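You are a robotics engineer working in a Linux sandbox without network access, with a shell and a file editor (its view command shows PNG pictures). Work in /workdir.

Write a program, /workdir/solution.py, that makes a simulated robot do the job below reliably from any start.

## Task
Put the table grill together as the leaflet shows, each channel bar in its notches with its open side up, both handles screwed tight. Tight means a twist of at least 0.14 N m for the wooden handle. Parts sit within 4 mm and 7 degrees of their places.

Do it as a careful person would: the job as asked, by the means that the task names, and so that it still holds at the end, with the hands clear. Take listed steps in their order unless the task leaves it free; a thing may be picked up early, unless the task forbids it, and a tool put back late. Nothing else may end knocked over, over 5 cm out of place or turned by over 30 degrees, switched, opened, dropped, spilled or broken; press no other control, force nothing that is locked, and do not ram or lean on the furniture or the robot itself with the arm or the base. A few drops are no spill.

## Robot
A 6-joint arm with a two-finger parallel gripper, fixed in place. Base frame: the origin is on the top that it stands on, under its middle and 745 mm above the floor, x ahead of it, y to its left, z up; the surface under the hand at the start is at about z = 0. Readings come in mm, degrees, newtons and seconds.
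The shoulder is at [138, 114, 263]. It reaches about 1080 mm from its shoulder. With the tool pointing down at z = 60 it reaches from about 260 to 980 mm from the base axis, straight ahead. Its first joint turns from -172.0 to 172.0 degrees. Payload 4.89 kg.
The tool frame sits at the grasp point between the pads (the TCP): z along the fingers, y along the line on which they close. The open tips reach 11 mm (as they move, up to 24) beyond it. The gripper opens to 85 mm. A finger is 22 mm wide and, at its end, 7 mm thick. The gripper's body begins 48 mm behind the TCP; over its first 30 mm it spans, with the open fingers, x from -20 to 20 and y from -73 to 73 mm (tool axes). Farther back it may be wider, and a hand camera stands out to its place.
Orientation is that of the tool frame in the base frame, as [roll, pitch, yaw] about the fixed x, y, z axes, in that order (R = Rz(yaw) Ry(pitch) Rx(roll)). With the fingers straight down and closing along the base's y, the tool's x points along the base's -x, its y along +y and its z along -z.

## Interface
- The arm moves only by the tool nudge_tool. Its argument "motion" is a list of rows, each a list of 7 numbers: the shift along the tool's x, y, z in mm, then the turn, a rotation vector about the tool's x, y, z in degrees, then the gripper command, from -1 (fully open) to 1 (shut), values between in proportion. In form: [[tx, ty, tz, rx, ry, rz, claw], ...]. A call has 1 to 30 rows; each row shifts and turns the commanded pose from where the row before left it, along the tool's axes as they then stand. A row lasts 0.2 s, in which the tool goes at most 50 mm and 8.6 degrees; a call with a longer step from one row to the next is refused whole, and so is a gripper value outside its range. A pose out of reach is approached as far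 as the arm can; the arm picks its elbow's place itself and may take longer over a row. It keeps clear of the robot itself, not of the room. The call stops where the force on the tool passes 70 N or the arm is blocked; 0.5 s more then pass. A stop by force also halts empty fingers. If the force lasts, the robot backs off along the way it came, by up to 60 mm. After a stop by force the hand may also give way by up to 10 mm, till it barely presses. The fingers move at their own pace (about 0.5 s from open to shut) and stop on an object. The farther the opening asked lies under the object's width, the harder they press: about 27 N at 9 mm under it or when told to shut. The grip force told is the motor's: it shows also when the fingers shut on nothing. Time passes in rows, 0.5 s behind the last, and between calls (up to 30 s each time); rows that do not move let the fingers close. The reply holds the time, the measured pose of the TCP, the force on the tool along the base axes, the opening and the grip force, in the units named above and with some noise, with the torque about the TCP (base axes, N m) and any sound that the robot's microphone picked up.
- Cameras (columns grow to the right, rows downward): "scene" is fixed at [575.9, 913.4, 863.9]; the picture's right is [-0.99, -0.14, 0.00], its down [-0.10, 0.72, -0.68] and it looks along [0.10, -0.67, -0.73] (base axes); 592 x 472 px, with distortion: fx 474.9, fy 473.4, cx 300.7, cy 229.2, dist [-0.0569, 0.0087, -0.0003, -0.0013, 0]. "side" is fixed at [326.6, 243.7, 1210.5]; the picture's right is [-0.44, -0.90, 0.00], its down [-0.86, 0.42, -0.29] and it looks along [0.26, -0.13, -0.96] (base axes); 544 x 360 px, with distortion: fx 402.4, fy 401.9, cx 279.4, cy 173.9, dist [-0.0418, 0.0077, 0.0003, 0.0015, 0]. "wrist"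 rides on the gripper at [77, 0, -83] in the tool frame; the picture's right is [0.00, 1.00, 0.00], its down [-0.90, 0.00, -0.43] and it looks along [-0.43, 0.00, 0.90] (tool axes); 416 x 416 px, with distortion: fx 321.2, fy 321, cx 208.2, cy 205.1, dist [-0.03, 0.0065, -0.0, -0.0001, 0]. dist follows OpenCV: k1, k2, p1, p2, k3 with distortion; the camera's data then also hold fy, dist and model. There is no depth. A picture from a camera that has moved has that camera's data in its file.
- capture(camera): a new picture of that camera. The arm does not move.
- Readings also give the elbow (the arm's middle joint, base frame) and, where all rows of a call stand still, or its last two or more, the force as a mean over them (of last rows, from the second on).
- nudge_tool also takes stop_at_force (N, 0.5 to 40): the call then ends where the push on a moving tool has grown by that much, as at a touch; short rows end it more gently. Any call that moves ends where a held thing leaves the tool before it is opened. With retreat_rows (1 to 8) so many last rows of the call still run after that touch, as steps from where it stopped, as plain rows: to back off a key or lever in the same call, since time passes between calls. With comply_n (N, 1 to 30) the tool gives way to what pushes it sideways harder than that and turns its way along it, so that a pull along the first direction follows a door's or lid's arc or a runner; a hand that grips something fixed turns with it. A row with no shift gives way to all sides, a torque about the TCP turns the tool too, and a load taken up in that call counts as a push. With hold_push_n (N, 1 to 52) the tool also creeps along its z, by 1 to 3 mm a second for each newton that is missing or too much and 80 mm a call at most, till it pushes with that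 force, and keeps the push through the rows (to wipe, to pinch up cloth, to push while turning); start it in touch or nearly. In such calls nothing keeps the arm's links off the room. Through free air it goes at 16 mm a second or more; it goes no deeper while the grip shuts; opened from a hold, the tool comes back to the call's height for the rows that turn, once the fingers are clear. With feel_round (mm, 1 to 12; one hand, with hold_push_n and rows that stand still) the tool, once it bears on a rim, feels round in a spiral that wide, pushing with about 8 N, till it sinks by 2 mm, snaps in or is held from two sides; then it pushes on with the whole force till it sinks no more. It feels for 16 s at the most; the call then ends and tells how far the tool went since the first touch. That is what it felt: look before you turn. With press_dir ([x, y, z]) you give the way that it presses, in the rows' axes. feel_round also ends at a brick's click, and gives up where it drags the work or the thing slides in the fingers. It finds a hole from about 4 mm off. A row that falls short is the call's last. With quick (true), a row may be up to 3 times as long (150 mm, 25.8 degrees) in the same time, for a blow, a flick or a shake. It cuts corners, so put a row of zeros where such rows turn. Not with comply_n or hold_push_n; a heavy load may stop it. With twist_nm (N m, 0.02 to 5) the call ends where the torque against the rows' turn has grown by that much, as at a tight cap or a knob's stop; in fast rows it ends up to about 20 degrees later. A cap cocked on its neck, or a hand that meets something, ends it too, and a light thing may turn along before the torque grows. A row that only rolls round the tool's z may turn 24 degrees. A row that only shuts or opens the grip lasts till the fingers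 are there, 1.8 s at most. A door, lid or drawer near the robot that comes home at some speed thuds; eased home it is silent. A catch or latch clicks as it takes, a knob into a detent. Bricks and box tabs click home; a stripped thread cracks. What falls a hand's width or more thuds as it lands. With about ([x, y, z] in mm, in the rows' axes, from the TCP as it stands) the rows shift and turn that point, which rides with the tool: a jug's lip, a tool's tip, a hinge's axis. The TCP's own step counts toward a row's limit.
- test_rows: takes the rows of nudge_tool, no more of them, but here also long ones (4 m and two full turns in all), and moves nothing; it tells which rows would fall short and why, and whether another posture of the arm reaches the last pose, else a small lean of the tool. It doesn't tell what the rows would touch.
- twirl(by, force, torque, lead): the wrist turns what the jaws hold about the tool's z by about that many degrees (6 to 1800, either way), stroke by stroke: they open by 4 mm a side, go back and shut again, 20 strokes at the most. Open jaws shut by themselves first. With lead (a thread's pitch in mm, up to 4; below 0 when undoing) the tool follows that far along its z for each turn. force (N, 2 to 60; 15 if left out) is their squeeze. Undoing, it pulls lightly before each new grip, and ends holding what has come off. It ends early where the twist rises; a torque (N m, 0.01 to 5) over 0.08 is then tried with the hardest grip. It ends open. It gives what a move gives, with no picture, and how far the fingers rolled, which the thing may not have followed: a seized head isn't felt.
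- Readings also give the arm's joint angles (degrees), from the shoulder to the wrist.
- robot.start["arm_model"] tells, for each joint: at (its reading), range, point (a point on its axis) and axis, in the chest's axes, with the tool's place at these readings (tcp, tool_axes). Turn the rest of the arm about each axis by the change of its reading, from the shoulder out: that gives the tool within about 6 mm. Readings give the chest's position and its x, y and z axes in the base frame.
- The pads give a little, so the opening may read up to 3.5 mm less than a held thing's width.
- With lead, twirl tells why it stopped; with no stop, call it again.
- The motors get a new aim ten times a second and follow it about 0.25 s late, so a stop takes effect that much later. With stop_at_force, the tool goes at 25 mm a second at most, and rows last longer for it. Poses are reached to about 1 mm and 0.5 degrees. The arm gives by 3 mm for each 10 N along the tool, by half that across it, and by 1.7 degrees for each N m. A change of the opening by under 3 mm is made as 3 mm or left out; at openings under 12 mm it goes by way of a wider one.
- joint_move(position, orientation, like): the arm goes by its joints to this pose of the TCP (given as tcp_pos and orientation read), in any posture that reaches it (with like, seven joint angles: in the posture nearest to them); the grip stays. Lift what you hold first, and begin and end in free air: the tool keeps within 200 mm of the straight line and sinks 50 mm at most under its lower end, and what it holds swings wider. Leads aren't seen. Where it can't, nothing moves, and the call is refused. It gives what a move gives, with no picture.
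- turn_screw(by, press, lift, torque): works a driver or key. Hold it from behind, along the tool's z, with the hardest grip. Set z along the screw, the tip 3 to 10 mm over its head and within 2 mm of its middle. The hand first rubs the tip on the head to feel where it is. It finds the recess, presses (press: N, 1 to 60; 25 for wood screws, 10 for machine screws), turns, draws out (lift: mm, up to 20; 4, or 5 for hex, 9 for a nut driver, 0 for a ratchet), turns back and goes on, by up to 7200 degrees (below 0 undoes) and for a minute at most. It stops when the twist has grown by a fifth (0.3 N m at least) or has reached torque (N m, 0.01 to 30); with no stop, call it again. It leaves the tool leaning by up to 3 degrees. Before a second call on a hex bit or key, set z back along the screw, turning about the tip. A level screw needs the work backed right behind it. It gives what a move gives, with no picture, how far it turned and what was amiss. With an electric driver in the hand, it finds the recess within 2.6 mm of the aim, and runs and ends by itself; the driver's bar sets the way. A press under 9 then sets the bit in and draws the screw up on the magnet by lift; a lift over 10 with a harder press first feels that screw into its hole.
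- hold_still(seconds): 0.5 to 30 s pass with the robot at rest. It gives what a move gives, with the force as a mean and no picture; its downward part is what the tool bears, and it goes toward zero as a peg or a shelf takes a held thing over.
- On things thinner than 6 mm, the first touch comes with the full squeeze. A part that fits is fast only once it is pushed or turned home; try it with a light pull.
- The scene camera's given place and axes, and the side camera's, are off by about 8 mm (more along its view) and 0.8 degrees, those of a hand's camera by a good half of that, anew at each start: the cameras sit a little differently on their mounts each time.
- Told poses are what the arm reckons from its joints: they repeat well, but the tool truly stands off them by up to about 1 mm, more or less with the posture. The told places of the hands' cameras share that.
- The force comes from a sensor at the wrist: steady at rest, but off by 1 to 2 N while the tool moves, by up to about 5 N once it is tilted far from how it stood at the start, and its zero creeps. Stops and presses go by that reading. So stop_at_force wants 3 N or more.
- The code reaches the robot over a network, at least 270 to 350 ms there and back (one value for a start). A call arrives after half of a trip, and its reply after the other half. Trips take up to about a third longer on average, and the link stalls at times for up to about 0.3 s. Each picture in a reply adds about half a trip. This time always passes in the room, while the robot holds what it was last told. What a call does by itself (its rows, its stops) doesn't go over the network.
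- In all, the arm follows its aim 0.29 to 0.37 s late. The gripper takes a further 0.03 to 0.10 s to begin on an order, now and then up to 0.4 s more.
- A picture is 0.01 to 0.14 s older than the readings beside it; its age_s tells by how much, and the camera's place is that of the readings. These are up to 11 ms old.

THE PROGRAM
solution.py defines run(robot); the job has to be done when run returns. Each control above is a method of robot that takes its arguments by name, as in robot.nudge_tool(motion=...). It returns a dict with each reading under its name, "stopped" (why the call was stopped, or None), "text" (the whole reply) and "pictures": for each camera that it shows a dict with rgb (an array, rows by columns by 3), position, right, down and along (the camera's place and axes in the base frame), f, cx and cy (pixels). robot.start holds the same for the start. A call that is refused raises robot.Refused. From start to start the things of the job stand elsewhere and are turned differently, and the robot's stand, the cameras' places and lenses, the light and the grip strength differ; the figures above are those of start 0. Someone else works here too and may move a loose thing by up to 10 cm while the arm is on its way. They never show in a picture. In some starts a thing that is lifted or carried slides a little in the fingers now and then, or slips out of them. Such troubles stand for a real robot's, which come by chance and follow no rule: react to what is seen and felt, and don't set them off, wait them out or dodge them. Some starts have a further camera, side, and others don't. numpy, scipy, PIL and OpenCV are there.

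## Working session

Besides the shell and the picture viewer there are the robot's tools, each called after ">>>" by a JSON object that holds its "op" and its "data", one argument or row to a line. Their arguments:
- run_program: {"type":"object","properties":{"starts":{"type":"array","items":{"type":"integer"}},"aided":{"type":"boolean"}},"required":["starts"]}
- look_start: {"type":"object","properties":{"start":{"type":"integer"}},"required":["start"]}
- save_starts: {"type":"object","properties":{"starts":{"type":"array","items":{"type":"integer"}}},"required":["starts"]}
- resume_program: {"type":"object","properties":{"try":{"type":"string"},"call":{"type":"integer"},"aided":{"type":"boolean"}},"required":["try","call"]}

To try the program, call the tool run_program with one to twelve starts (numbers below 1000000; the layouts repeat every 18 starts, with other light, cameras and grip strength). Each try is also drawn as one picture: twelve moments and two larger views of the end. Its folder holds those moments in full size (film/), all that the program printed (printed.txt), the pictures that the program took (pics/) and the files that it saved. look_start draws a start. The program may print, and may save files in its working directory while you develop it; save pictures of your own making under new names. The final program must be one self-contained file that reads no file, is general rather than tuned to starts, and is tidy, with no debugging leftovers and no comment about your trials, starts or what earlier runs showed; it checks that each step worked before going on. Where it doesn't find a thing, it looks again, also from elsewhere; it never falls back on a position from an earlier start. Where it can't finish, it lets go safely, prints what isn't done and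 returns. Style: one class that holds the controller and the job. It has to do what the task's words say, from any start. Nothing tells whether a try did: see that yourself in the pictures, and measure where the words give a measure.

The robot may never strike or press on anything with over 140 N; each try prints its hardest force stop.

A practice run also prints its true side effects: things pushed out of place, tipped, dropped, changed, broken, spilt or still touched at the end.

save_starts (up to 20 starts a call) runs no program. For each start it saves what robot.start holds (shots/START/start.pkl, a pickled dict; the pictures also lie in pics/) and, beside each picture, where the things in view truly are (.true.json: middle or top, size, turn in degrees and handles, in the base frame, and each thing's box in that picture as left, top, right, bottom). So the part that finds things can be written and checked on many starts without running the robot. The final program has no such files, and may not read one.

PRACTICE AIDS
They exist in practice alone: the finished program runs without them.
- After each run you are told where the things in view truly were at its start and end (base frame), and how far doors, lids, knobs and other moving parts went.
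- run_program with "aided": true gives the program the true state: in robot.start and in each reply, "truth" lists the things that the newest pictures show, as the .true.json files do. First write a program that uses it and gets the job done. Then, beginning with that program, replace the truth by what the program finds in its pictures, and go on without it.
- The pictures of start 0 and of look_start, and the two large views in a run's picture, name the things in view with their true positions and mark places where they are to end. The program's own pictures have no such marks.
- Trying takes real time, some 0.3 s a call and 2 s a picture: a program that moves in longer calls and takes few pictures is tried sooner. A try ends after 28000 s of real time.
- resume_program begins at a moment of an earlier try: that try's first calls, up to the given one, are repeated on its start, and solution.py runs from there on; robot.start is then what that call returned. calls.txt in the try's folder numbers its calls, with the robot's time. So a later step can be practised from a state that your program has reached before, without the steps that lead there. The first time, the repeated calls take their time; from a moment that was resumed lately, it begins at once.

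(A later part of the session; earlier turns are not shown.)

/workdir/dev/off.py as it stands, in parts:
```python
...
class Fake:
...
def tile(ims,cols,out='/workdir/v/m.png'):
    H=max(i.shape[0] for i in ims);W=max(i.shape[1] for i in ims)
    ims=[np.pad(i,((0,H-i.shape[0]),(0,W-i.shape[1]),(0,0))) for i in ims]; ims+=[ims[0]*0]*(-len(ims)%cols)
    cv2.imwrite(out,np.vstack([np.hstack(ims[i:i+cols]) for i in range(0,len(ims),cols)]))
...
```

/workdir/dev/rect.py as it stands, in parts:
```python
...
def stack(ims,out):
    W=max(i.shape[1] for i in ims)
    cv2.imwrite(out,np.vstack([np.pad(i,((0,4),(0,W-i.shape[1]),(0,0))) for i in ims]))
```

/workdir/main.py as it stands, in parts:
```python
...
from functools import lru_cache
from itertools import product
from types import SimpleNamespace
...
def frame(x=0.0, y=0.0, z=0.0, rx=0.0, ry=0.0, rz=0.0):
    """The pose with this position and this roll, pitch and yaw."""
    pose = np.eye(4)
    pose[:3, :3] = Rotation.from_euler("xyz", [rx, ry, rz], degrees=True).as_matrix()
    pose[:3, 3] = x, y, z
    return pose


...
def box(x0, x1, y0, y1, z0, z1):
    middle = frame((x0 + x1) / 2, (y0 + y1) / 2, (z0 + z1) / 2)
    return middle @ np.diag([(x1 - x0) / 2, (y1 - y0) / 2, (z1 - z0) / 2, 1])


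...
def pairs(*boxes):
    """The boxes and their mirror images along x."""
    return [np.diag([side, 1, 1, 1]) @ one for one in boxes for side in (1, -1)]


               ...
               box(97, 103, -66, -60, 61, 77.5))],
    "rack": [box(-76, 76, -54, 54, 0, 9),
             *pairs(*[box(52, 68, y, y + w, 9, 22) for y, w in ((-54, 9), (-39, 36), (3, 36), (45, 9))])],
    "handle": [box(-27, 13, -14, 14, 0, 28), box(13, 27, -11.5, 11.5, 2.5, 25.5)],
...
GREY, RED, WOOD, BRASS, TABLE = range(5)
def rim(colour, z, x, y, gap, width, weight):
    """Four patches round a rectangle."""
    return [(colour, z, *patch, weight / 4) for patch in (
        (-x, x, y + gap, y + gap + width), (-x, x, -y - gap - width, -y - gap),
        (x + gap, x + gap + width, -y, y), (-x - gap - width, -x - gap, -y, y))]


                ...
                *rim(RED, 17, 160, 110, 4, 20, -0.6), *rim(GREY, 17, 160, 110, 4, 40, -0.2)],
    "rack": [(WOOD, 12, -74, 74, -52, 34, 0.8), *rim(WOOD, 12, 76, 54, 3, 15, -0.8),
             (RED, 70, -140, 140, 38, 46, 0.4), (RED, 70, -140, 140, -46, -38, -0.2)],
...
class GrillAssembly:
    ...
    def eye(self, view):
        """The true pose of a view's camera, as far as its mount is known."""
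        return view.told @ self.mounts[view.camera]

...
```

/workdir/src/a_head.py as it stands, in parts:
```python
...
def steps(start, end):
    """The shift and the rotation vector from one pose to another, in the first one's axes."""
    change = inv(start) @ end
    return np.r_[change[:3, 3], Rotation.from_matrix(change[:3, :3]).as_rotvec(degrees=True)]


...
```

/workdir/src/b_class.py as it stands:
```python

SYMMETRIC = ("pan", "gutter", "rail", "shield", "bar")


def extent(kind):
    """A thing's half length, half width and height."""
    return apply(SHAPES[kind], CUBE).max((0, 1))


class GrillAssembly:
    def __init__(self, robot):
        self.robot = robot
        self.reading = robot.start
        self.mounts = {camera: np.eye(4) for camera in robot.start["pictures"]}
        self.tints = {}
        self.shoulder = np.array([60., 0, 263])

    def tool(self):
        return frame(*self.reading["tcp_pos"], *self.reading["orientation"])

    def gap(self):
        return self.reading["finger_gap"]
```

View /workdir/v/m.png

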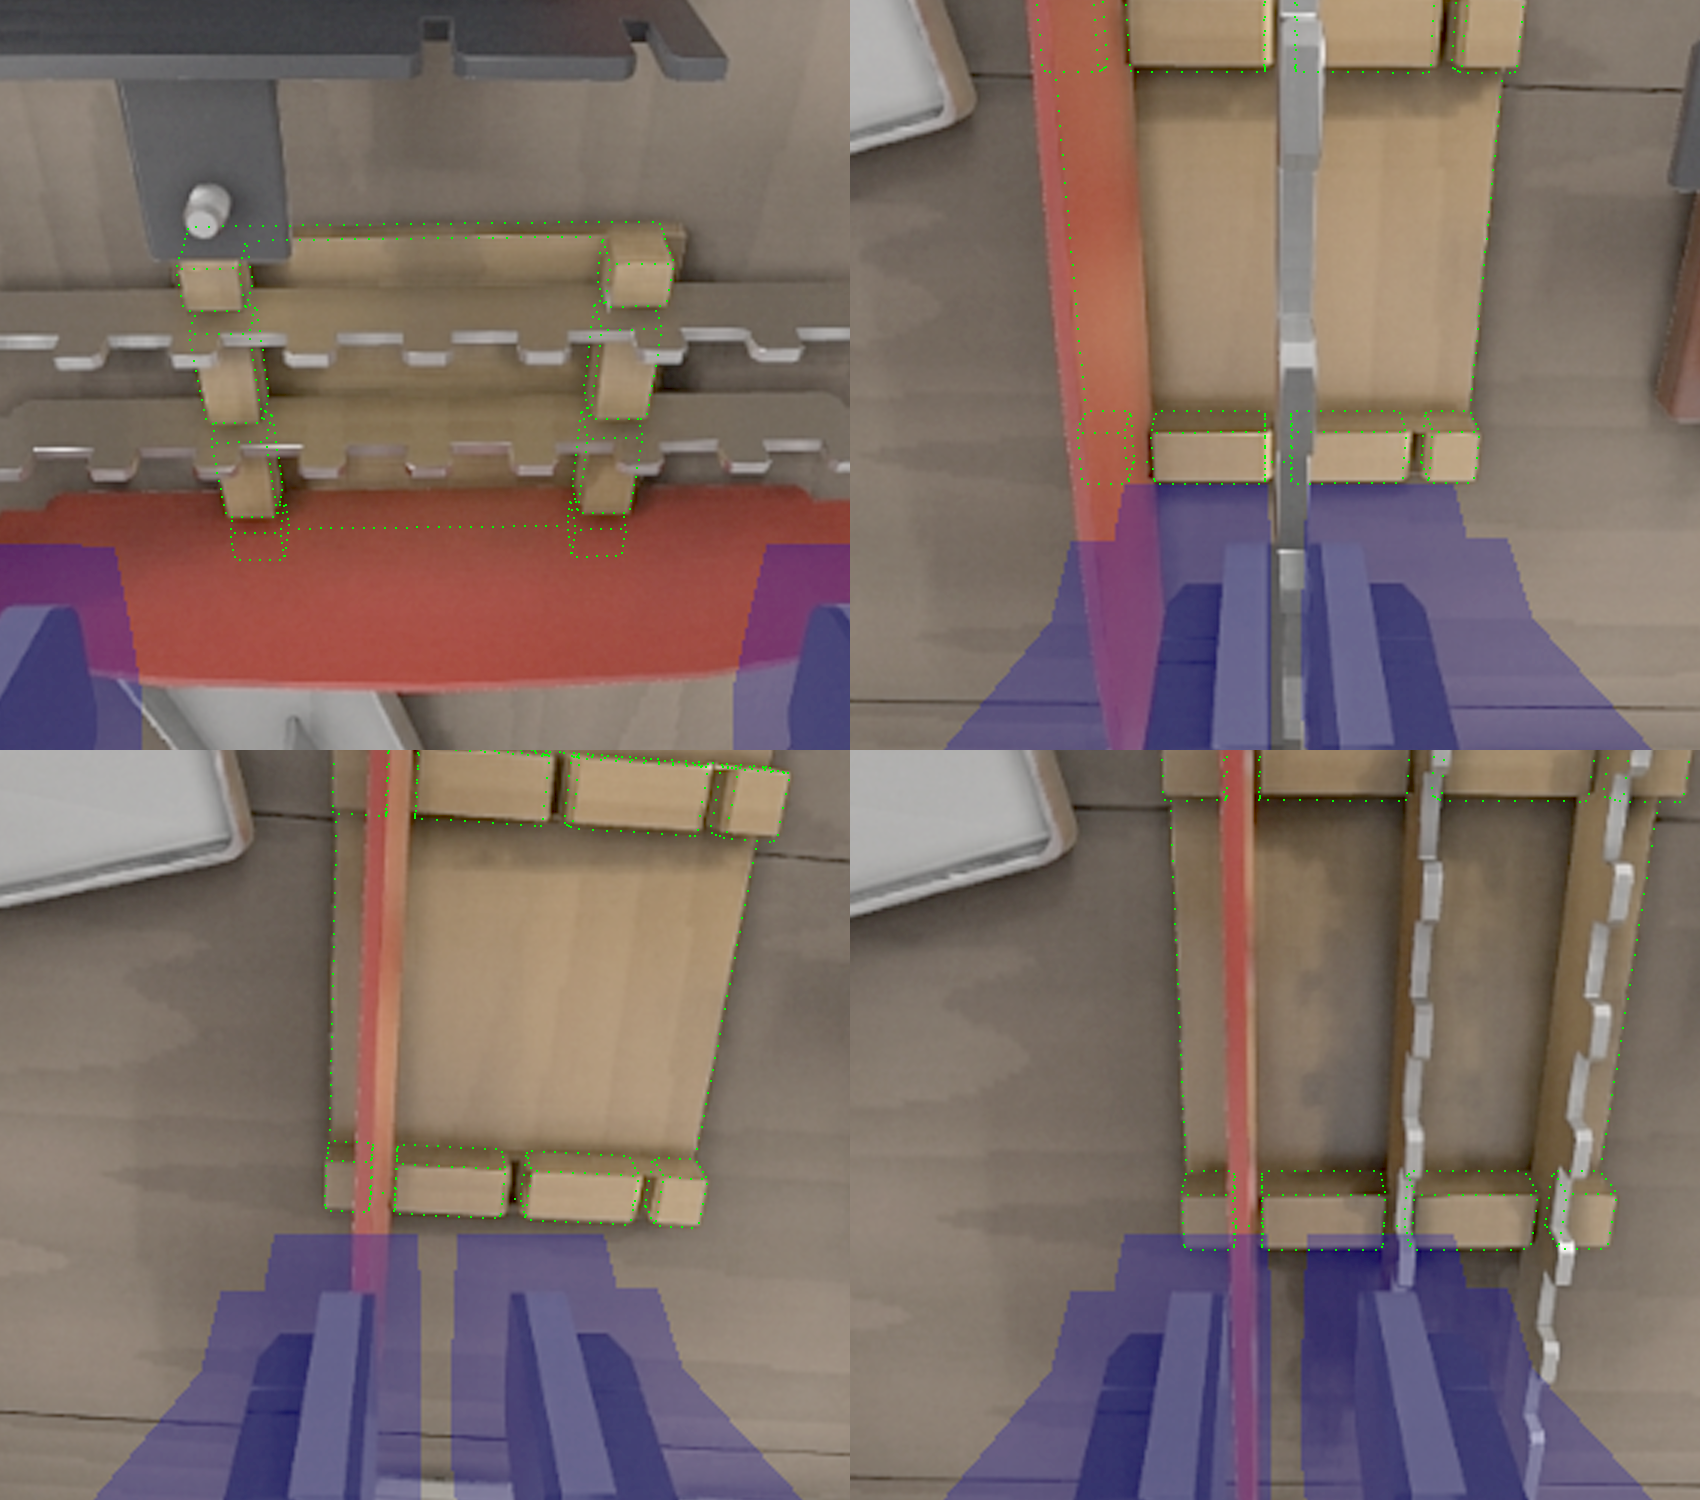

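```bash
cd /workdir; python3 - <<'E'
import re
s=open('src/a_head.py').read()
s=s.replace('''    "rack": [box(-76, 76, -54, 54, 0, 9),
             *pairs(*[box(52, 68, y, y + w, 9, 22) for y, w in ((-54, 9), (-39, 36), (3, 36), (45, 9))])],''','''    "rack": [box(-75, 75, -60, 60, 0, 8.5),
             *pairs(*[box(52, 68, max(y - 17.5, -60), min(y + 17.5, 60), 8.5, 23.5) for y in (-63, -21, 21, 63)])],''')
s=s.replace('''    """The pose with this position and this roll, pitch and yaw."""
    pose = np.eye(4)
    pose[:3, :3] = Rotation.from_euler("xyz", [rx, ry, rz], degrees=True).as_matrix()
    pose[:3, 3] = x, y, z
    return pose
''','''    """The pose with this position and this roll, pitch and yaw; arrays give as many poses."""
    values = np.stack(np.broadcast_arrays(x, y, z, rx, ry, rz), -1)
    rows = values.reshape(-1, 6)
    poses = np.tile(np.eye(4), (len(rows), 1, 1))
    poses[:, :3, :3] = Rotation.from_euler("xyz", rows[:, 3:], degrees=True).as_matrix()
    poses[:, :3, 3] = rows[:, :3]
    return poses.reshape(*values.shape[:-1], 4, 4)
''')
s=s.replace("from itertools import product","from itertools import accumulate, product")
s=s.replace('''[(WOOD, 12, -74, 74, -52, 34, 0.8), *rim(WOOD, 12, 76, 54, 3, 15, -0.8),''','''[(WOOD, 12, -73, 73, -58, 34, 0.8), *rim(WOOD, 12, 75, 60, 3, 15, -0.8),''')
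open('src/a_head.py','w').write(s)
open('src/a_kin.py','w').write('''

# ----------------------------------------------------------------------------------------- the arm

UPPER_ARM, FOREARM, OFFSET, WRIST, HAND = 425.0, 392.0, 134.0, 100.0, 242.0


def links_for(joints, shoulder):
    """The frames along the arm at these joint angles; the last is the tool's."""
    swing, lean, elbow, pitch, side, roll = np.moveaxis(joints, -1, 0)
    return list(accumulate([frame(*shoulder, ry=lean, rz=swing), frame(z=UPPER_ARM, ry=elbow),
                            frame(z=FOREARM, ry=-pitch), frame(y=OFFSET), frame(x=WRIST, rx=-90 - side),
                            frame(z=HAND, rz=180 + roll)], np.matmul))


def joints_for(poses, shoulder):
    """The joint angles that give these tool poses with the elbow up; NaN where there are none."""
    x, _, z, tcp = np.moveaxis(poses[..., :3, :], -1, 0)
    wrist = tcp - HAND * z - shoulder
    with np.errstate(invalid="ignore", divide="ignore"):
        swing = np.arctan2(wrist[..., 1], wrist[..., 0]) - np.arcsin(OFFSET / norm(wrist[..., :2], axis=-1))
        ahead = np.stack([np.cos(swing), np.sin(swing), 0 * swing], -1)
        left = np.cross([0, 0, 1], ahead)
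        link = np.cross(z, left) / norm(np.cross(z, left), axis=-1, keepdims=True)
        out, up = np.vecdot(wrist - WRIST * link, ahead), (wrist - WRIST * link)[..., 2]
        elbow = np.arccos((out ** 2 + up ** 2 - UPPER_ARM ** 2 - FOREARM ** 2) / (2 * UPPER_ARM * FOREARM))
        lean = np.arctan2(out, up) - np.arctan2(FOREARM * np.sin(elbow), UPPER_ARM + FOREARM * np.cos(elbow))
        pitch = lean + elbow + np.arctan2(link[..., 2], np.vecdot(link, ahead))
        roll = np.arctan2(np.vecdot(np.cross(x, link), z), -np.vecdot(x, link))
        return np.degrees(np.stack([swing, lean, elbow, pitch, np.arccos(np.vecdot(z, left)), roll], -1))
''')
E
cat src/a_head.py src/a_kin.py src/b_class.py src/c_vision.py > main.py
cat > dev/t4.py <<'E'
from off import *
for i in list(range(0,58,3)):
    s=Fake(i).start; am=s['arm_model']
    if i==0: print(am); print(s['text'])
    T=frame(*s['tcp_pos'],*s['orientation']); sh=np.array([60,0,s['chest position'][2]])
    q=joints_for(T,sh); print(i,s['chest position'],q-np.delete(s['joint angles'],2),abs(links_for(q,sh)[-1]-T).max())
E
python3 dev/t4.py
```

```text
{'at': [-34.37, -9.25, 0.0, 124.61, 115.48, 90.03, -34.36], 'range': [[-170.0, 170.0], [-95.0, 112.0], [0.0, 0.0], [2.0, 164.0], [-66.0, 273.0], [-170.0, 170.0], [-175.0, 175.0]], 'point': [[60.0, 0.0, 0.0], [137.9, 113.9, 0.0], [137.9, 113.9, 0.0], [7.6, 44.3, 419.5], [300.0, -155.6, 251.6], [371.7, -50.8, 251.6], [454.3, -107.4, 151.8]], 'axis': [[0.0, 0.0, 1.0], [0.5645, 0.8254, 0.0], [0.0, 0.0, 0.0], [0.5645, 0.8254, 0.0], [-0.5645, -0.8254, 0.0], [-0.8254, 0.5645, -0.002], [0.0014, -0.0016, -1.0]], 'slides': [False, False, False, False, False, False, False], 'tcp': [454.5, -107.7, 9.8], 'tool_axes': [[-1.0, 0.0002, -0.0014], [0.0002, 1.0, -0.0016], [0.0014, -0.0016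, -1.0]]}
t: 0.0
tcp_pos: [454.5, -107.7, 272.7]
orientation: [-179.9, 0.1, -180.0]
contact_force: [0.0, 0.0, 0.0]
moment: [0.0, 0.0, 0.0]
finger_gap: 85.2
finger_force: 0.0
joint angles: [-34.4, -9.2, 0.0, 124.6, 115.5, 90.0, -34.4]
elbow: [8.0, 44.0, 683.0]
chest position: [0.1, -0.0, 262.9]
chest axes: [[1.0, 0.0002, 0.0], [-0.0002, 1.0, 0.0], [0.0, 0.0, 1.0]]
0 [0.1, -0.0, 262.9] [ 0.02 -0.06  0.02 -0.    0.03  0.02] 5.684341886080802e-14
3 [0.1, -0.1, 262.9] [-0.   -0.02  0.01 -0.    0.   -0.  ] 2.842170943040401e-14
6 [-0.1, -0.0, 263.0] [ 0.03  0.09 -0.06 -0.07  0.    0.03] 1.1368683772161603e-13
9 [-0.1, 0.2, 262.9] [-0.04 -0.03  0.03 -0.01  0.   -0.04] 1.7053025658242404e-13
12 [0.1, -0.0, 263.1] [ 0.02 -0.01  0.03  0.02  0.    0.02] 4.973799150320701e-14
15 [0.0, 0.0, 263.1] [-0.03  0.05  0.03 -0.02  0.   -0.03] 1.1368683772161603e-13
18 [0.0, -0.1, 262.9] [ 0.01 -0.03 -0.01 -0.04  0.    0.01] 3.410605131648481e-13
21 [0.0, -0.0, 262.9] [ 0.03  0.02  0.04 -0.04  0.    0.03] 1.7053025658242404e-13
24 [0.1, 0.1, 263.0] [0.03 0.   0.03 0.03 0.   0.03] 1.1368683772161603e-13
27 [-0.0, 0.1, 263.0] [-0.   -0.07  0.    0.03 -0.02 -0.  ] 1.7053025658242404e-13
30 [0.1, 0.1, 263.3] [-0.05  0.1  -0.01  0.09  0.   -0.05] 2.2737367544323206e-13
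33 [-0.1, -0.0, 263.1] [-0.05 -0.01  0.03  0.02  0.   -0.05] 1.7053025658242404e-13
36 [0.0, -0.3, 263.0] [ 0.04  0.02 -0.03  0.03  0.03  0.04] 2.2737367544323206e-13
39 [0.1, 0.2, 263.0] [-0.01 -0.07  0.08  0.06 -0.   -0.01] 1.7053025658242404e-13
42 [-0.1, -0.1, 263.0] [ 0.04  0.04 -0.07 -0.04  0.    0.04] 5.684341886080802e-14
45 [0.0, -0.1, 263.1] [ 0.    0.02 -0.04 -0.02  0.    0.  ] 1.1368683772161603e-13
48 [0.2, 0.0, 263.0] [-0.03 -0.01  0.03  0.02 -0.01 -0.03] 8.526512829121202e-14
51 [-0.2, -0.0, 263.0] [ 0.   -0.01 -0.03  0.01  0.02  0.  ] 5.684341886080802e-14
54 [0.1, 0.1, 263.1] [ 0.    0.06 -0.02  0.04  0.    0.  ] 1.1102230246251565e-16
57 [0.1, -0.1, 263.2] [-0.05  0.05 -0.03  0.01 -0.   -0.05] 2.2737367544323206e-13
```

```bash
cd /workdir; cat > dev/e7.py <<'E'

import re,time
def run(robot):
    s=robot.start; T=frame(*s['tcp_pos'],*s['orientation']); sh=np.array([60,0,263.]); q0=joints_for(T,sh)
    def sweep(q,j,vals):
        Q=[q0+(q-q0)*f for f in (.34,.67,1)]
        for v in vals:
            r=np.array(q,float); r[j]=v; Q.append(r)
        P=links_for(np.array(Q),sh)[-1]
        rows=[[*map(float,steps(a,b)),-1] for a,b in zip([T,*P],P)]
        try: t=robot.test_rows(motion=rows)['text']
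        except Exception as e: return 'ref '+str(e)[:80]
        m=re.search(r'row (\d+)',t)
        if not m: return 'ok'
        k=int(m.group(1))-4
        return (float(vals[k]) if k>=0 else 'way', re.search(r'\(row \d+: ([^;)]*)',t).group(1)[:50] if '(row' in t else t[:90])
    for name,q in (('low near',[-80,5,135,140,90,0]),('low mid',[-80,25,105,130,90,0]),('high near',[-80,-15,120,105,90,0]),('low far',[-80,60,50,110,90,0]),('tilt',[-80,25,125,150,140,0])):
        q=np.array(q,float)
        print(name,'q1-',sweep(q,0,np.arange(-96,-122,-1.)))
    q=np.array([60,5,135,140,90,0.]); print('q1+',sweep(q,0,np.arange(80,170,4.)))
    for a in (-90,-45,0,45):
        print('q4 at',a,sweep(np.array([a,0,140,155,90,0.]),2,np.arange(142,165,1.)), sweep(np.array([a,-20,140,135,90,0.]),2,np.arange(142,165,1.)))
    for q7 in (0,90,170):
        print('q5+',q7,sweep(np.array([0,10,100,140,90,q7]),3,np.arange(145,270,5.)),'q5-',sweep(np.array([0,30,70,90,90,q7]),3,np.arange(80,-50,-5.)),
          'q6+',sweep(np.array([0,20,100,120,90,q7]),4,np.arange(100,170,3.)),'q6-',sweep(np.array([0,20,100,120,90,q7]),4,np.arange(80,5,-3.)))
E
cat src/a_head.py src/a_kin.py dev/e7.py > solution.py
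```

```text
(no output)
```

>>> {"op": "run_program", "data": {
  "starts": [0,1,5,9]
}}

```text
start 0: the program ran to its end; ended at 9 s after 26 calls; force stops 0; side effects: none; picture: runs/013_start0/film.png
truly, at the start (base frame, mm): table grill firebox middle [585.0, 119.0, 51.0], turned -140.0 degrees; ember pan middle [299.0, -302.0, 21.0], turned -53.0 degrees; grease gutter middle [484.0, 251.0, 9.0], turned -135.0 degrees; notched rail middle [415.0, -76.0, 26.0], turned -47.0 degrees; notched rail middle [384.0, -105.0, 26.0], turned -47.0 degrees; wind shield middle [354.0, -134.0, 49.0], turned -47.0 degrees; channel bar middle [741.0, 475.0, 8.0], turned -174.0 degrees; channel bar middle [487.0, 451.0, 8.0], turned -105.0 degrees; channel bar middle [854.0, 391.0, 8.0], turned -53.0 degrees; channel bar middle [923.0, 193.0, 8.0], turned -34.0 degrees; channel bar middle [817.0, 33.0, 8.0], turned 122.0 degrees; channel bar middle [914.0, 336.0, 8.0], turned -61.0 degrees; channel bar middle [1073.0, 282.0, 8.0], turned -144.0 degrees; channel bar middle [1046.0, 120.0, 8.0], turned 129.0 degrees; wooden handle middle [412.0, 349.0, 14.0], turned -63.0 degrees; wooden handle middle [305.0, 161.0, 14.0], turned -160.0 degrees
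truly, at the end (base frame, mm): table grill firebox middle [585.0, 119.0, 51.0], turned -140.0 degrees; ember pan middle [299.0, -302.0, 21.0], turned -53.0 degrees; grease gutter middle [484.0, 251.0, 9.0], turned -135.0 degrees; notched rail middle [415.0, -76.0, 26.0], turned -47.0 degrees; notched rail middle [384.0, -105.0, 26.0], turned -47.0 degrees; wind shield middle [354.0, -134.0, 49.0], turned -47.0 degrees; channel bar middle [741.0, 475.0, 8.0], turned -174.0 degrees; channel bar middle [487.0, 451.0, 8.0], turned -105.0 degrees; channel bar middle [854.0, 391.0, 8.0], turned -53.0 degrees; channel bar middle [923.0, 193.0, 8.0], turned -34.0 degrees; channel bar middle [817.0, 33.0, 8.0], turned 122.0 degrees; channel bar middle [914.0, 336.0, 8.0], turned -61.0 degrees; channel bar middle [1073.0, 282.0, 8.0], turned -144.0 degrees; channel bar middle [1046.0, 120.0, 8.0], turned 129.0 degrees; wooden handle middle [412.0, 349.0, 14.0], turned -63.0 degrees; wooden handle middle [305.0, 161.0, 14.0], turned -160.0 degrees
low near q1- (-110.0, "the arm would meet the robot's body")
low mid q1- (-110.0, "the arm would meet the robot's body")
high near q1- (-107.0, "the arm would meet the robot's body")
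low far q1- ok
tilt q1- (-109.0, "the arm would meet the robot's body")
q1+ (124.0, "the arm would meet the robot's body")
q4 at -90 (159.0, "the arm would meet the robot's body") (160.0, "the arm would meet the robot's body")
q4 at -45 (160.0, "the arm would meet the robot's body") (160.0, "the arm would meet the robot's body")
q4 at 0 (160.0, "the arm would meet the robot's body") (160.0, "the arm would meet the robot's body")
q4 at 45 (160.0, "the arm would meet the robot's body") ('way', "the arm would meet the robot's body")
q5+ 0 ok q5- ok q6+ ok q6- ok
q5+ 90 ok q5- ok q6+ (154.0, "the arm would meet the robot's body") q6- ok
q5+ 170 ok q5- ok q6+ ok q6- ok

start 1: the program ran to its end; ended at 7 s after 26 calls; force stops 0; side effects: none; picture: runs/013_start1/film.png
truly, at the start (base frame, mm): table grill firebox middle [400.0, -330.0, 51.0], turned -180.0 degrees; ember pan middle [-88.0, -335.0, 21.0], turned -165.0 degrees; grease gutter middle [304.0, -92.0, 9.0], turned -7.0 degrees; notched rail middle [162.0, -390.0, 26.0], turned -89.0 degrees; notched rail middle [120.0, -390.0, 26.0], turned -89.0 degrees; wind shield middle [78.0, -391.0, 49.0], turned -89.0 degrees; channel bar middle [683.0, -171.0, 8.0], turned -150.0 degrees; channel bar middle [774.0, -310.0, 8.0], turned -79.0 degrees; channel bar middle [857.0, -404.0, 8.0], turned -102.0 degrees; channel bar middle [746.0, -626.0, 8.0], turned 89.0 degrees; channel bar middle [625.0, -476.0, 8.0], turned 1.0 degrees; channel bar middle [764.0, -507.0, 8.0], turned -68.0 degrees; channel bar middle [393.0, -528.0, 8.0], turned 82.0 degrees; channel bar middle [568.0, -555.0, 8.0], turned -165.0 degrees; wooden handle middle [474.0, -166.0, 14.0], turned -167.0 degrees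; wooden handle middle [324.0, -474.0, 14.0], turned 172.0 degrees
truly, at the end (base frame, mm): table grill firebox middle [400.0, -330.0, 51.0], turned -180.0 degrees; ember pan middle [-88.0, -335.0, 21.0], turned -165.0 degrees; grease gutter middle [304.0, -92.0, 9.0], turned -7.0 degrees; notched rail middle [162.0, -390.0, 26.0], turned -89.0 degrees; notched rail middle [120.0, -390.0, 26.0], turned -89.0 degrees; wind shield middle [78.0, -391.0, 49.0], turned -89.0 degrees; channel bar middle [683.0, -171.0, 8.0], turned -150.0 degrees; channel bar middle [774.0, -310.0, 8.0], turned -79.0 degrees; channel bar middle [857.0, -404.0, 8.0], turned -102.0 degrees; channel bar middle [746.0, -626.0, 8.0], turned 89.0 degrees; channel bar middle [625.0, -476.0, 8.0], turned 1.0 degrees; channel bar middle [764.0, -507.0, 8.0], turned -68.0 degrees; channel bar middle [393.0, -528.0, 8.0], turned 82.0 degrees; channel bar middle [568.0, -555.0, 8.0], turned -165.0 degrees; wooden handle middle [474.0, -166.0, 14.0], turned -167.0 degrees; wooden handle middle [324.0, -474.0, 14.0], turned 172.0 degrees
low near q1- (-110.0, "the arm would meet the robot's body")
low mid q1- (-110.0, "the arm would meet the robot's body")
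high near q1- (-107.0, "the arm would meet the robot's body")
low far q1- ok
tilt q1- (-109.0, "the arm would meet the robot's body")
q1+ (124.0, "the arm would meet the robot's body")
q4 at -90 (159.0, "the arm would meet the robot's body") (160.0, "the arm would meet the robot's body")
q4 at -45 (160.0, "the arm would meet the robot's body") (160.0, "the arm would meet the robot's body")
q4 at 0 (160.0, "the arm would meet the robot's body") (160.0, "the arm would meet the robot's body")
q4 at 45 (160.0, "the arm would meet the robot's body") ('way', "the arm would meet the robot's body")
q5+ 0 ok q5- ok q6+ ok q6- ok
q5+ 90 ok q5- ok q6+ (154.0, "the arm would meet the robot's body") q6- ok
q5+ 170 ok q5- ok q6+ ok q6- ok

start 5: the program ran to its end; ended at 8 s after 26 calls; force stops 0; side effects: none; picture: runs/013_start5/film.png
truly, at the start (base frame, mm): table grill firebox middle [350.0, -510.0, 51.0], turned -85.0 degrees; ember pan middle [301.0, -919.0, 21.0], turned 0.0 degrees; grease gutter middle [59.0, -437.0, 9.0], turned -55.0 degrees; notched rail middle [395.0, -746.0, 26.0], turned 0.0 degrees; notched rail middle [395.0, -788.0, 26.0], turned 0.0 degrees; wind shield middle [395.0, -830.0, 49.0], turned 0.0 degrees; channel bar middle [295.0, -181.0, 8.0], turned 6.0 degrees; channel bar middle [421.0, -163.0, 8.0], turned 19.0 degrees; channel bar middle [232.0, -115.0, 8.0], turned -167.0 degrees; channel bar middle [474.0, -280.0, 8.0], turned -92.0 degrees; channel bar middle [338.0, -189.0, 8.0], turned -179.0 degrees; channel bar middle [485.0, -155.0, 8.0], turned 0.0 degrees; channel bar middle [643.0, -113.0, 8.0], turned -99.0 degrees; channel bar middle [660.0, -308.0, 8.0], turned -176.0 degrees; wooden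 handle middle [156.0, -251.0, 14.0], turned -41.0 degrees; wooden handle middle [99.0, -838.0, 14.0], turned -144.0 degrees
truly, at the end (base frame, mm): table grill firebox middle [350.0, -510.0, 51.0], turned -85.0 degrees; ember pan middle [301.0, -919.0, 21.0], turned 0.0 degrees; grease gutter middle [59.0, -437.0, 9.0], turned -55.0 degrees; notched rail middle [395.0, -746.0, 26.0], turned 0.0 degrees; notched rail middle [395.0, -788.0, 26.0], turned 0.0 degrees; wind shield middle [395.0, -830.0, 49.0], turned 0.0 degrees; channel bar middle [295.0, -181.0, 8.0], turned 6.0 degrees; channel bar middle [421.0, -163.0, 8.0], turned 19.0 degrees; channel bar middle [232.0, -115.0, 8.0], turned -167.0 degrees; channel bar middle [474.0, -280.0, 8.0], turned -92.0 degrees; channel bar middle [338.0, -189.0, 8.0], turned -179.0 degrees; channel bar middle [485.0, -155.0, 8.0], turned 0.0 degrees; channel bar middle [643.0, -113.0, 8.0], turned -99.0 degrees; channel bar middle [660.0, -308.0, 8.0], turned -176.0 degrees; wooden handle middle [156.0, -251.0, 14.0], turned -41.0 degrees; wooden handle middle [99.0, -838.0, 14.0], turned -144.0 degrees
low near q1- (-110.0, "the arm would meet the robot's body")
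low mid q1- (-110.0, "the arm would meet the robot's body")
high near q1- (-107.0, "the arm would meet the robot's body")
low far q1- ok
tilt q1- (-109.0, "the arm would meet the robot's body")
q1+ (124.0, "the arm would meet the robot's body")
q4 at -90 (159.0, "the arm would meet the robot's body") (160.0, "the arm would meet the robot's body")
q4 at -45 (160.0, "the arm would meet the robot's body") (160.0, "the arm would meet the robot's body")
q4 at 0 (160.0, "the arm would meet the robot's body") (160.0, "the arm would meet the robot's body")
q4 at 45 (160.0, "the arm would meet the robot's body") ('way', "the arm would meet the robot's body")
q5+ 0 ok q5- ok q6+ ok q6- ok
q5+ 90 ok q5- ok q6+ (154.0, "the arm would meet the robot's body") q6- ok
q5+ 170 ok q5- ok q6+ ok q6- ok

start 9: the program ran to its end; ended at 10 s after 26 calls; force stops 0; side effects: none; picture: runs/013_start9/film.png
truly, at the start (base frame, mm): table grill firebox middle [400.0, -330.0, 51.0], turned -180.0 degrees; ember pan middle [-63.0, -356.0, 21.0], turned -68.0 degrees; grease gutter middle [494.0, -43.0, 9.0], turned -9.0 degrees; notched rail middle [172.0, -393.0, 26.0], turned -90.0 degrees; notched rail middle [130.0, -394.0, 26.0], turned -90.0 degrees; wind shield middle [88.0, -394.0, 49.0], turned -90.0 degrees; channel bar middle [846.0, -151.0, 8.0], turned 170.0 degrees; channel bar middle [724.0, -264.0, 8.0], turned -70.0 degrees; channel bar middle [732.0, -332.0, 8.0], turned -87.0 degrees; channel bar middle [755.0, -390.0, 8.0], turned -80.0 degrees; channel bar middle [745.0, -441.0, 8.0], turned -90.0 degrees; channel bar middle [757.0, -485.0, 8.0], turned -89.0 degrees; channel bar middle [744.0, -647.0, 8.0], turned 158.0 degrees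; channel bar middle [495.0, -630.0, 8.0], turned 124.0 degrees; wooden handle middle [309.0, -165.0, 14.0], turned -98.0 degrees; wooden handle middle [426.0, -134.0, 14.0], turned 98.0 degrees
truly, at the end (base frame, mm): table grill firebox middle [400.0, -330.0, 51.0], turned -180.0 degrees; ember pan middle [-63.0, -356.0, 21.0], turned -68.0 degrees; grease gutter middle [494.0, -43.0, 9.0], turned -9.0 degrees; notched rail middle [172.0, -393.0, 26.0], turned -90.0 degrees; notched rail middle [130.0, -394.0, 26.0], turned -90.0 degrees; wind shield middle [88.0, -394.0, 49.0], turned -90.0 degrees; channel bar middle [846.0, -151.0, 8.0], turned 170.0 degrees; channel bar middle [724.0, -264.0, 8.0], turned -70.0 degrees; channel bar middle [732.0, -332.0, 8.0], turned -87.0 degrees; channel bar middle [755.0, -390.0, 8.0], turned -80.0 degrees; channel bar middle [745.0, -441.0, 8.0], turned -90.0 degrees; channel bar middle [757.0, -485.0, 8.0], turned -89.0 degrees; channel bar middle [744.0, -647.0, 8.0], turned 158.0 degrees; channel bar middle [495.0, -630.0, 8.0], turned 124.0 degrees; wooden handle middle [309.0, -165.0, 14.0], turned -98.0 degrees; wooden handle middle [426.0, -134.0, 14.0], turned 98.0 degrees
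low near q1- (-110.0, "the arm would meet the robot's body")
low mid q1- (-110.0, "the arm would meet the robot's body")
high near q1- (-107.0, "the arm would meet the robot's body")
low far q1- ok
tilt q1- (-109.0, "the arm would meet the robot's body")
q1+ (124.0, "the arm would meet the robot's body")
q4 at -90 (159.0, "the arm would meet the robot's body") (160.0, "the arm would meet the robot's body")
q4 at -45 (160.0, "the arm would meet the robot's body") (160.0, "the arm would meet the robot's body")
q4 at 0 (160.0, "the arm would meet the robot's body") (160.0, "the arm would meet the robot's body")
q4 at 45 (160.0, "the arm would meet the robot's body") ('way', "the arm would meet the robot's body")
q5+ 0 ok q5- ok q6+ ok q6- ok
q5+ 90 ok q5- ok q6+ (154.0, "the arm would meet the robot's body") q6- ok
q5+ 170 ok q5- ok q6+ ok q6- ok
```

```bash
cd /workdir; ls runs; grep -c . runs/010_start1/printed.txt; head -30 runs/010_start1/printed.txt | cut -c1-260
```

```text
002_start7
003_start1
004_start1
005_start1
006_start1
007_start1
008_start1
009_start1
010_start1
013_start0
013_start1
013_start5
013_start9
147
mv [ 450. -200.  250.] [ 0.3  0.  -0.1] [-0.4, -0.4, 0.2] [0.06, -0.04, 0.0] 85.3  
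weigh [-0.26, -0.41, 0.22] [0.07, 0.01, -0.01]
grip 50 49.9 0.1 4.1 [-0.2, -0.3, 0.4] [450.1, -200.0, 249.8]
mv [304. -92.  65.] [ 9.4 -6.5 12. ] [0.2, -0.4, 0.1] [0.07, 0.05, 0.01] 49.9  
SHORT t: 6.3
tcp_pos: [313.4, -98.5, 77.0]
orientation: [179.9, -0.1, 173.1]
contact_force: [0.2, -0.4, 0.1]
moment: [0.07, 0.05, 0.01]
finger_gap: 49.9
finger_force: 0.1
joint angles: [-50.7, 0.6, 0.0, 159.6, 160.1, 90.0, -43.8]
elbow: [68.0, 0.9, 688.1]
out of reach, approached as far as the arm can: ro
mv [304. -92.  27.] [ 9.8 -6.5 49. ] [0.3, -0.1, 0.0] [0.03, 0.06, 0.0] 49.9  
SHORT t: 7.9
tcp_pos: [313.8, -98.5, 76.0]
orientation: [179.9, -0.2, 173.1]
contact_force: [0.3, -0.1, 0.0]
moment: [0.03, 0.06, 0.0]
finger_gap: 49.9
finger_force: 0.1
joint angles: [-50.7, 1.0, 0.0, 159.6, 160.4, 90.1, -43.8]
elbow: [70.1, -1.2, 688.0]
out of reach, approached as far as the arm can: ro
grip 0 0.0 25.0 9.4 [0.2, -0.5, 0.0] [313.8, -98.5, 75.9]
mv [304. -92. 160.] [-1.4  0.   0. ] [0.1, -0.6, -0.5] [0.11, 0.03, -0.02] 0.0  
weigh [0.22, -0.49, -0.38] [0.04, 0.07, -0.01]
mv [ 400. -247.  160.] [-0.9 -0.4  0.4] [-0.3, 0.4, 0.2] [-0.06, -0.05, -0.02] 0.0  
mv [ 400.  -247.   114.5] [-1.   0.2  0.9] [0.2, -0.1, 0.2] [0.03, 0.05, -0.01] 0.0  
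```

```bash
cd /workdir; sed -n 30,147p runs/010_start1/printed.txt | cut -c1-200 | grep -v "^\[(" | head -90; sed -n '/^def run/,$p' runs/007_start1/solution.py; cut -c1-330 runs/007_start1/printed.txt | tail -42; python3 -V
```

```text
mv [ 400.  -247.   114.5] [-1.   0.2  0.9] [0.2, -0.1, 0.2] [0.03, 0.05, -0.01] 0.0  
mv [ 400.  -247.    91.5] [-0.5 -0.5  1.3] [-0.2, 0.1, 0.6] [0.0, -0.02, -0.02] 0.0  
grip 42 42.0 0.1 22.4 [-0.2, 0.0, 0.5] [399.5, -247.5, 92.9]
mv [ 400. -247.  200.] [-1.3  0.6  1.3] [-0.2, 0.2, -0.5] [0.0, -0.02, -0.02] 42.0  
grip 16 15.9 0.1 26.2 [0.1, 0.1, -0.6] [398.7, -246.4, 201.2]
mv [ 162. -390.  200.] [-1.3  0.   1.1] [0.4, 0.3, 0.4] [-0.04, 0.06, -0.01] 15.9  
mv [ 162. -390.   85.] [-0.8  0.4  1.6] [-0.1, -0.2, 0.5] [0.03, -0.02, -0.01] 15.9  
mv [ 162.  -390.    47.3] [-0.7  0.3  1.4] [0.1, -0.2, 1.0] [0.04, 0.01, -0.02] 15.9  
grip 0 4.1 28.2 36.9 [0.6, -0.4, 0.3] [161.4, -389.7, 48.7]
mv [ 162. -390.  200.] [-1.3  1.1  1. ] [-0.1, -0.1, -2.5] [0.02, -0.01, 0.0] 4.1  
weigh [0.0, 0.01, -2.49] [0.03, 0.0, -0.01]
mv [ 400. -295.  200.] [-0.9 -0.4  2. ] [-0.8, -0.2, -2.3] [0.02, -0.13, 0.0] 4.1  
mv [ 400.  -295.   144.8] [-1.1 -0.5  1.6] [-0.1, -0.2, -1.8] [0.02, -0.02, -0.02] 4.1  
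mv [ 400.  -295.   106.8] [-1.3  0.   3.3] [0.0, -0.6, -1.2] [0.07, 0.02, 0.0] 4.1 stopped in row 26: the force on the tool changed by as much  
grip 14 13.9 0.1 54.5 [0.0, -0.3, 0.6] [398.7, -295.0, 110.2]
mv [ 400. -295.  200.] [-1.4 -0.2  0.3] [0.1, 0.3, 0.0] [-0.03, 0.03, -0.02] 13.9  
grip 16 16.8 0.1 58.5 [0.2, 0.3, -0.1] [398.7, -295.3, 200.3]
mv [ 120. -390.  200.] [-2.   0.4 -0.7] [0.4, 0.1, 0.1] [0.0, 0.06, -0.01] 16.8  
mv [ 120. -390.   85.] [-1.   0.1 -0.1] [0.0, 0.0, 0.6] [-0.02, -0.02, -0.01] 16.8  
mv [ 120.  -390.    47.3] [-0.2 -0.2  9.5] [1.1, -0.3, 0.0] [0.06, 0.05, -0.03] 16.8 stopped in row 12: the force on the tool changed by as much  
grip 0 4.1 28.0 68.9 [0.1, -0.6, 0.2] [119.2, -390.5, 57.0]
mv [ 120. -390.  200.] [-1.3  0.2  0.8] [0.3, -0.1, -2.5] [0.04, 0.03, 0.0] 4.1  
weigh [0.28, -0.09, -2.57] [0.01, 0.01, 0.0]
mv [ 400. -390.  200.] [-1.1 -0.2  1.2] [-0.1, 0.3, -2.4] [-0.05, -0.04, 0.01] 4.1  
mv [ 400.  -390.   149.3] [-1.7  0.2  1.4] [0.2, 0.2, -2.0] [-0.02, 0.03, -0.01] 4.1  
mv [ 400.  -390.   111.3] [-1.2 -0.3 12.1] [0.1, -0.2, -1.6] [0.03, 0.0, 0.0] 4.1 stopped in row 21: the force on the tool changed by as much  
grip 14 13.9 0.0 85.2 [0.1, -0.2, 0.5] [398.8, -390.4, 123.7]
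mv [ 400. -390.  200.] [-1.1 -0.2  0.4] [0.2, -0.2, -0.5] [0.05, 0.03, -0.01] 13.9  
grip 16 16.8 0.1 89.2 [-0.3, -0.2, -0.5] [398.9, -390.2, 200.1]
mv [  78. -391.  220.] [ 9.8  0.6 -0.9] [0.2, -0.3, 0.2] [0.05, 0.03, -0.02] 16.8  
SHORT t: 92.6
tcp_pos: [87.8, -390.4, 219.1]
orientation: [179.6, -0.1, 94.1]
contact_force: [0.2, -0.3, 0.2]
moment: [0.05, 0.03, -0.02]
finger_gap: 16.8
finger_force: 0.1
joint angles: [-106.1, -7.3, 0.0, 132.0, 124.4, 89.7, -20.3]
elbow: [81.9, 50.0, 685.0]
out of reach, approached as far as the arm ca
mv [  78. -391.  130.] [ 8.9  0.6 84.1] [-0.5, 0.1, 0.2] [-0.02, -0.07, -0.01] 16.8  
SHORT t: 93.8
tcp_pos: [86.9, -390.4, 214.1]
orientation: [179.7, -0.1, 94.2]
contact_force: [-0.5, 0.1, 0.2]
moment: [-0.02, -0.07, -0.01]
finger_gap: 16.8
finger_force: 0.0
joint angles: [-106.3, -6.8, 0.0, 132.5, 125.4, 89.8, -20.4]
elbow: [80.9, 46.1, 685.0]
out of reach, approached as far as the arm 
mv [  78.  -391.    83.3] [  9.1   0.4 131.1] [0.1, -0.1, 0.4] [0.01, 0.0, 0.0] 16.8  
SHORT t: 95.4
tcp_pos: [87.1, -390.6, 214.4]
orientation: [179.7, -0.1, 94.2]
contact_force: [0.1, -0.1, 0.4]
moment: [0.01, 0.0, 0.0]
finger_gap: 16.8
finger_force: 0.0
joint angles: [-106.2, -6.8, 0.0, 132.4, 125.4, 89.8, -20.4]
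elbow: [80.9, 46.1, 685.0]
out of reach, approached as far as the arm can: 
grip 0 0.0 25.0 96.7 [0.0, 0.0, 0.5] [87.1, -390.6, 214.3]
mv [  78. -391.  240.] [  9.1   0.4 -25.7] [0.3, -0.2, 0.5] [0.02, 0.05, 0.0] 0.0  
SHORT t: 97.9
tcp_pos: [87.1, -390.6, 214.3]
orientation: [179.7, -0.1, 94.2]
contact_force: [0.3, -0.2, 0.5]
moment: [0.02, 0.05, 0.0]
finger_gap: 0.0
finger_force: 25.1
joint angles: [-106.2, -6.8, 0.0, 132.4, 125.4, 89.8, -20.4]
elbow: [80.9, 46.1, 685.0]
out of reach, approached as far as the arm can:
weigh [-0.03, -0.1, 0.31] [0.02, 0.02, 0.0]
mv [ 400. -424.  240.] [ 0.6 -1.2 -0.6] [-0.1, -0.1, 0.0] [0.01, -0.02, -0.02] 0.0  
mv [ 400.  -424.   185.3] [-0.2 -2.1  0.1] [0.4, -0.1, 0.7] [0.03, 0.05, -0.01] 0.0  
mv [ 400.  -424.   147.3] [-0.2 -2.1 -0.8] [0.5, -0.1, 0.1] [0.01, 0.06, 0.01] 0.0  
grip 14 13.9 0.0 112.5 [0.5, 0.0, 0.2] [399.8, -426.2, 146.5]
mv [ 400. -424.  240.] [-0.7 -1.7 -1.1] [0.8, -0.1, -0.6] [0.01, 0.11, 0.0] 13.9  
grip 32 31.9 0.1 116.3 [0.4, -0.2, -0.6] [399.3, -425.7, 238.6]
mv [ 675.5 -158.   199. ] [ 0.8 -4.2 -2.9] [-0.3, -0.6, -0.2] [0.08, -0.04, 0.0] 31.9  
SHORT t: 120.0
tcp_pos: [676.3, -162.2, 196.1]
orientation: [-180.0, 0.4, 119.9]
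contact_force: [-0.3, -0.6, -0.2]
moment: [0.08, -0.04, 0.0]
finger_gap: 31.9
finger_force: 0.0
joint angles: [-26.8, 26.3, 0.0, 95.5, 122.1, 90.2, 33.3]
def run(robot):
    x=X(robot)
    def show(tag,r=None):
        r=r or x.last
        print(tag,{k:r[k] for k in r if k not in('text','truth','pictures','elbow','chest position','chest axes')})
    # dead reckoning test
    p,R=x.pose()
    for tgt,az in (([500,-200,250],-30),([600,-100,200],20),([450,-250,300],-60),([560,-60,120],0),([560,-60,120],0),([561,-60,120],0),([561,-60.5,120],0),([561,-60.5,120],0.3),([561,-60.5,119],0.3)):
        tgt=np.array(tgt,float);Rt=down(az)
        x.last=robot.nudge_tool(motion=x.rows(p,R,tgt,Rt)); p,R=tgt,Rt
        q,Q=x.pose();print('dr',np.round(q-p,1),np.round(np.degrees(Rot.from_matrix(Q@R.T).as_rotvec()),2),end=' ')
        x.last=robot.hold_still(seconds=0.5)
        q,Q=x.pose();print('still',np.round(q-p,1),np.round(np.degrees(Rot.from_matrix(Q@R.T).as_rotvec()),2))
    for w in (85,50,30,4):
        x.move([560,-60,32],down(0)); x.grip(w,1)
        x.move([560,-60,5],step=2,stop_at_force=4); show(f'touch{w}')
    x.move([560,-60,150],down(0)); x.grip(48,1)
    # handle: tool points towards the ferrule, camera low by 30
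    c=np.array([474,-166,14.]);a=np.array([np.cos(np.radians(13)),np.sin(np.radians(13)),0])
    R=down(13,30); g=c-7*a
    p=g-R[:,2]*11.5
    x.via(p-R[:,2]*50,R,150); x.snap('pre')
    x.move(p,R,step=10,stop_at_force=8); x.grip(0,1); x.snap('held')
    x.move(p+[0,0,120]); 
    H=np.array([np.cross([0,0,1],-a)*0+[0,0,1.],np.cross(-a,[0,0,1.]),-a]).T
    R2=down(150,-60); g2=np.array([600,-40,34.]); p2=g2-R2[:,2]*11.5
    print('axis after',R2@R.T@(-a))
    x.move([520,-120,200],down(80,0))
    x.move(p2+[0,0,100],R2); x.move(p2+[0,0,10]); x.snap('stand')
    x.move(p2-[0,0,5],step=2,stop_at_force=4); show('stood')
    x.grip(50,1); x.move(x.pose()[0]-R2[:,2]*50,step=15); x.snap('left')
    x.move([600,-40,150],down(60)); x.move([600,-40,85],down(0)); x.snap('top')
    x.move([600,-40,44],step=10,stop_at_force=8); x.grip(0,1); x.snap('held2')
    x.via(np.array([578,-343,75+44+10.]),down(0),180); x.snap('over')
    x.move([578,-343,100],step=1,stop_at_force=4); show('onstud'); x.snap('on')
    x.last=robot.nudge_tool(motion=[[0,0,0,0,0,0,1]]*5,hold_push_n=8,feel_round=3); show('feel')
    x.save()
    for i in range(3):
        x.last=robot.twirl(by=720,force=15,torque=0.25,lead=1.25); show('twirl'); print(x.last['text'][:400])
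        if x.last['stopped']: break
    x.snap('end'); x.claw=-1
    x.move(x.pose()[0]+[0,0,100])
    x.save()
grip 50 50.5 0.0 73.7 [-0.4, -2.9, -1.5] [591.7, -34.7, 40.6]
move [554.2 -13.   65.6] err [ 0.  -0.3 -0.5] [ 0.1 -0.  -0. ] None 75.4 [-7.9, 60.5, 0.0, 138.2, 256.8, 109.1, -168.3] F [0.3, -1.8, -2.0] gap 50.5
move [600. -40. 150.] err [-0.3 -0.1  0.5] [-0.1  0.3 -0.1] None 79.6 [-18.4, 19.5, 0.0, 114.2, 133.5, 90.3, -78.6] F [-0.1, 0.4, -0.3] gap 50.5
move [600. -40.  85.] err [ 0.2  0.7 -0.6] [ 0.2 -0.  -0.1] None 82.2 [-18.4, 26.9, 0.0, 116.7, 143.6, 90.2, -18.5] F [-0.1, -0.4, 0.1] gap 50.5
move [600. -40.  44.] err [0.7 0.8 0.3] [0. 0. 0.] None 85.2 [-18.4, 32.0, 0.0, 117.3, 149.4, 90.2, -18.5] F [0.2, 0.1, 0.6] gap 50.5
grip 0 27.5 31.3 86.7 [0.1, -0.1, 0.8] [600.6, -39.3, 44.4]
move [600.6 -39.3 180. ] err [ 0.  -0.6 -0.8] [0. 0. 0.] None 88.9 [-18.5, 16.7, 0.0, 112.8, 129.6, 90.0, -18.6] F [0.0, 0.0, -0.5] gap 27.5
move [ 578. -343.  180.] err [-0.2 -1.  -0.4] [ 0.   0.1 -0.1] None 91.3 [-46.0, 25.8, 0.0, 98.9, 124.7, 90.1, -46.1] F [0.4, -0.1, -0.1] gap 27.5
move [ 578. -343.  129.] err [-0.2  1.  -0.2] [ 0.   0.1 -0.1] None 92.6 [-45.9, 30.1, 0.0, 101.5, 131.4, 90.1, -46.0] F [0.4, -0.1, -0.1] gap 27.5
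move [ 578. -343.  100.] err [-0.1  0.4 20. ] [ 0.1  0.  -0. ] stopped in row 13: the force on the tool changed by as much as was asked; the commanded pose now lies on the row's line, as far along as the tool got 96.4 [-45.9, 30.9, 0.0, 101.8, 132.6, 90.2, -46.0] F [-0.5, -1.1, 0.7] gap 27.5
    "t: 96.4\ntcp_pos: [577.9, -342.6, 120.0]\norientation: [-179.9, -0.1, -179.9]\ncontact_force: [-0.5, -1.1, 0.7]\nmoment: [0.0, 0.0, 0.01]\nfinger_gap: 27.5\nfinger_force: 30.7\njoint angles: [-45.9, 30.9, 0.0, 101.8, 132.6, 90.2, -46.0]\nelbow: [217.0, -151.9, 628.1]\njoints allow a turn about the tool's z o"
onstud {'stopped': "stopped in row 13: the force on the tool changed by as much as was asked; the commanded pose now lies on the row's line, as far along as the tool got", 't': 96.4, 'tcp_pos': [577.9, -342.6, 120.0], 'orientation': [-179.9, -0.1, -179.9], 'contact_force': [-0.5, -1.1, 0.7], 'moment': [0.0, 0.0, 0.01], 'finger_g
feel {'stopped': 'stopped in row 5: it sank and bears again, or is held from two sides; the commanded pose is now the measured one', 't': 104.5, 'tcp_pos': [577.3, -343.2, 114.2], 'orientation': [179.5, 0.5, 179.8], 'contact_force': [0.7, 0.3, 1.1], 'mean force': [-0.71, -0.38, 7.17], 'moment': [0.02, 0.01, -0.01], 'finger_gap':
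twirl {'stopped': None, 't': 147.2, 'tcp_pos': [578.0, -342.4, 111.9], 'orientation': [179.3, -0.7, 0.0], 'contact_force': [0.1, -0.5, 0.1], 'mean force': [0.11, -0.41, 0.03], 'moment': [0.08, 0.0, 0.0], 'finger_gap': 41.2, 'finger_force': 0.1, 'joint angles': [-45.9, 31.4, 0.0, 102.9, 135.3, 89.9, 134.0], 'fingers rolled': 720.
t: 147.2
tcp_pos: [578.0, -342.4, 111.9]
orientation: [179.3, -0.7, 0.0]
contact_force: [0.1, -0.5, 0.1]
mean force: [0.11, -0.41, 0.03]
moment: [0.08, 0.0, 0.0]
finger_gap: 41.2
finger_force: 0.1
joint angles: [-45.9, 31.4, 0.0, 102.9, 135.3, 89.9, 134.0]
elbow: [218.8, -154.1, 625.9]
chest position: [0.0, -0.1, 263.1]
chest axes: [[1.0, 0.0, 0.0], [0.0, 1.0, 0.0], [0.0, 0.0, 1.0]]
fingers rolled
twirl {'stopped': 'the twist at the wrist rose to the torque asked for', 't': 184.5, 'tcp_pos': [577.7, -342.2, 111.0], 'orientation': [179.2, 0.0, 46.3], 'contact_force': [0.5, -0.2, -0.1], 'mean force': [0.45, -0.2, 0.06], 'moment': [0.03, 0.08, 0.0], 'finger_gap': 41.2, 'finger_force': 0.0, 'joint angles': [-46.0, 31.5, 0.0, 
t: 184.5
tcp_pos: [577.7, -342.2, 111.0]
orientation: [179.2, 0.0, 46.3]
contact_force: [0.5, -0.2, -0.1]
mean force: [0.45, -0.2, 0.06]
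moment: [0.03, 0.08, 0.0]
finger_gap: 41.2
finger_force: 0.0
joint angles: [-46.0, 31.5, 0.0, 102.8, 135.1, 89.9, 87.7]
elbow: [219.0, -155.1, 624.9]
chest position: [0.0, -0.1, 263.1]
chest axes: [[1.0, 0.0, 0.0], [0.0, 1.0, 0.0], [0.0, 0.0, 1.0]]
fingers rolled
move [ 577.7 -342.2  211. ] err [ 0.3 -0.1  0.3] [0. 0. 0.] None 186.5 [-46.0, 23.1, 0.0, 98.0, 121.9, 89.9, 87.7] F [0.2, -0.2, -0.8] gap 85.3
Python 3.13.15
```

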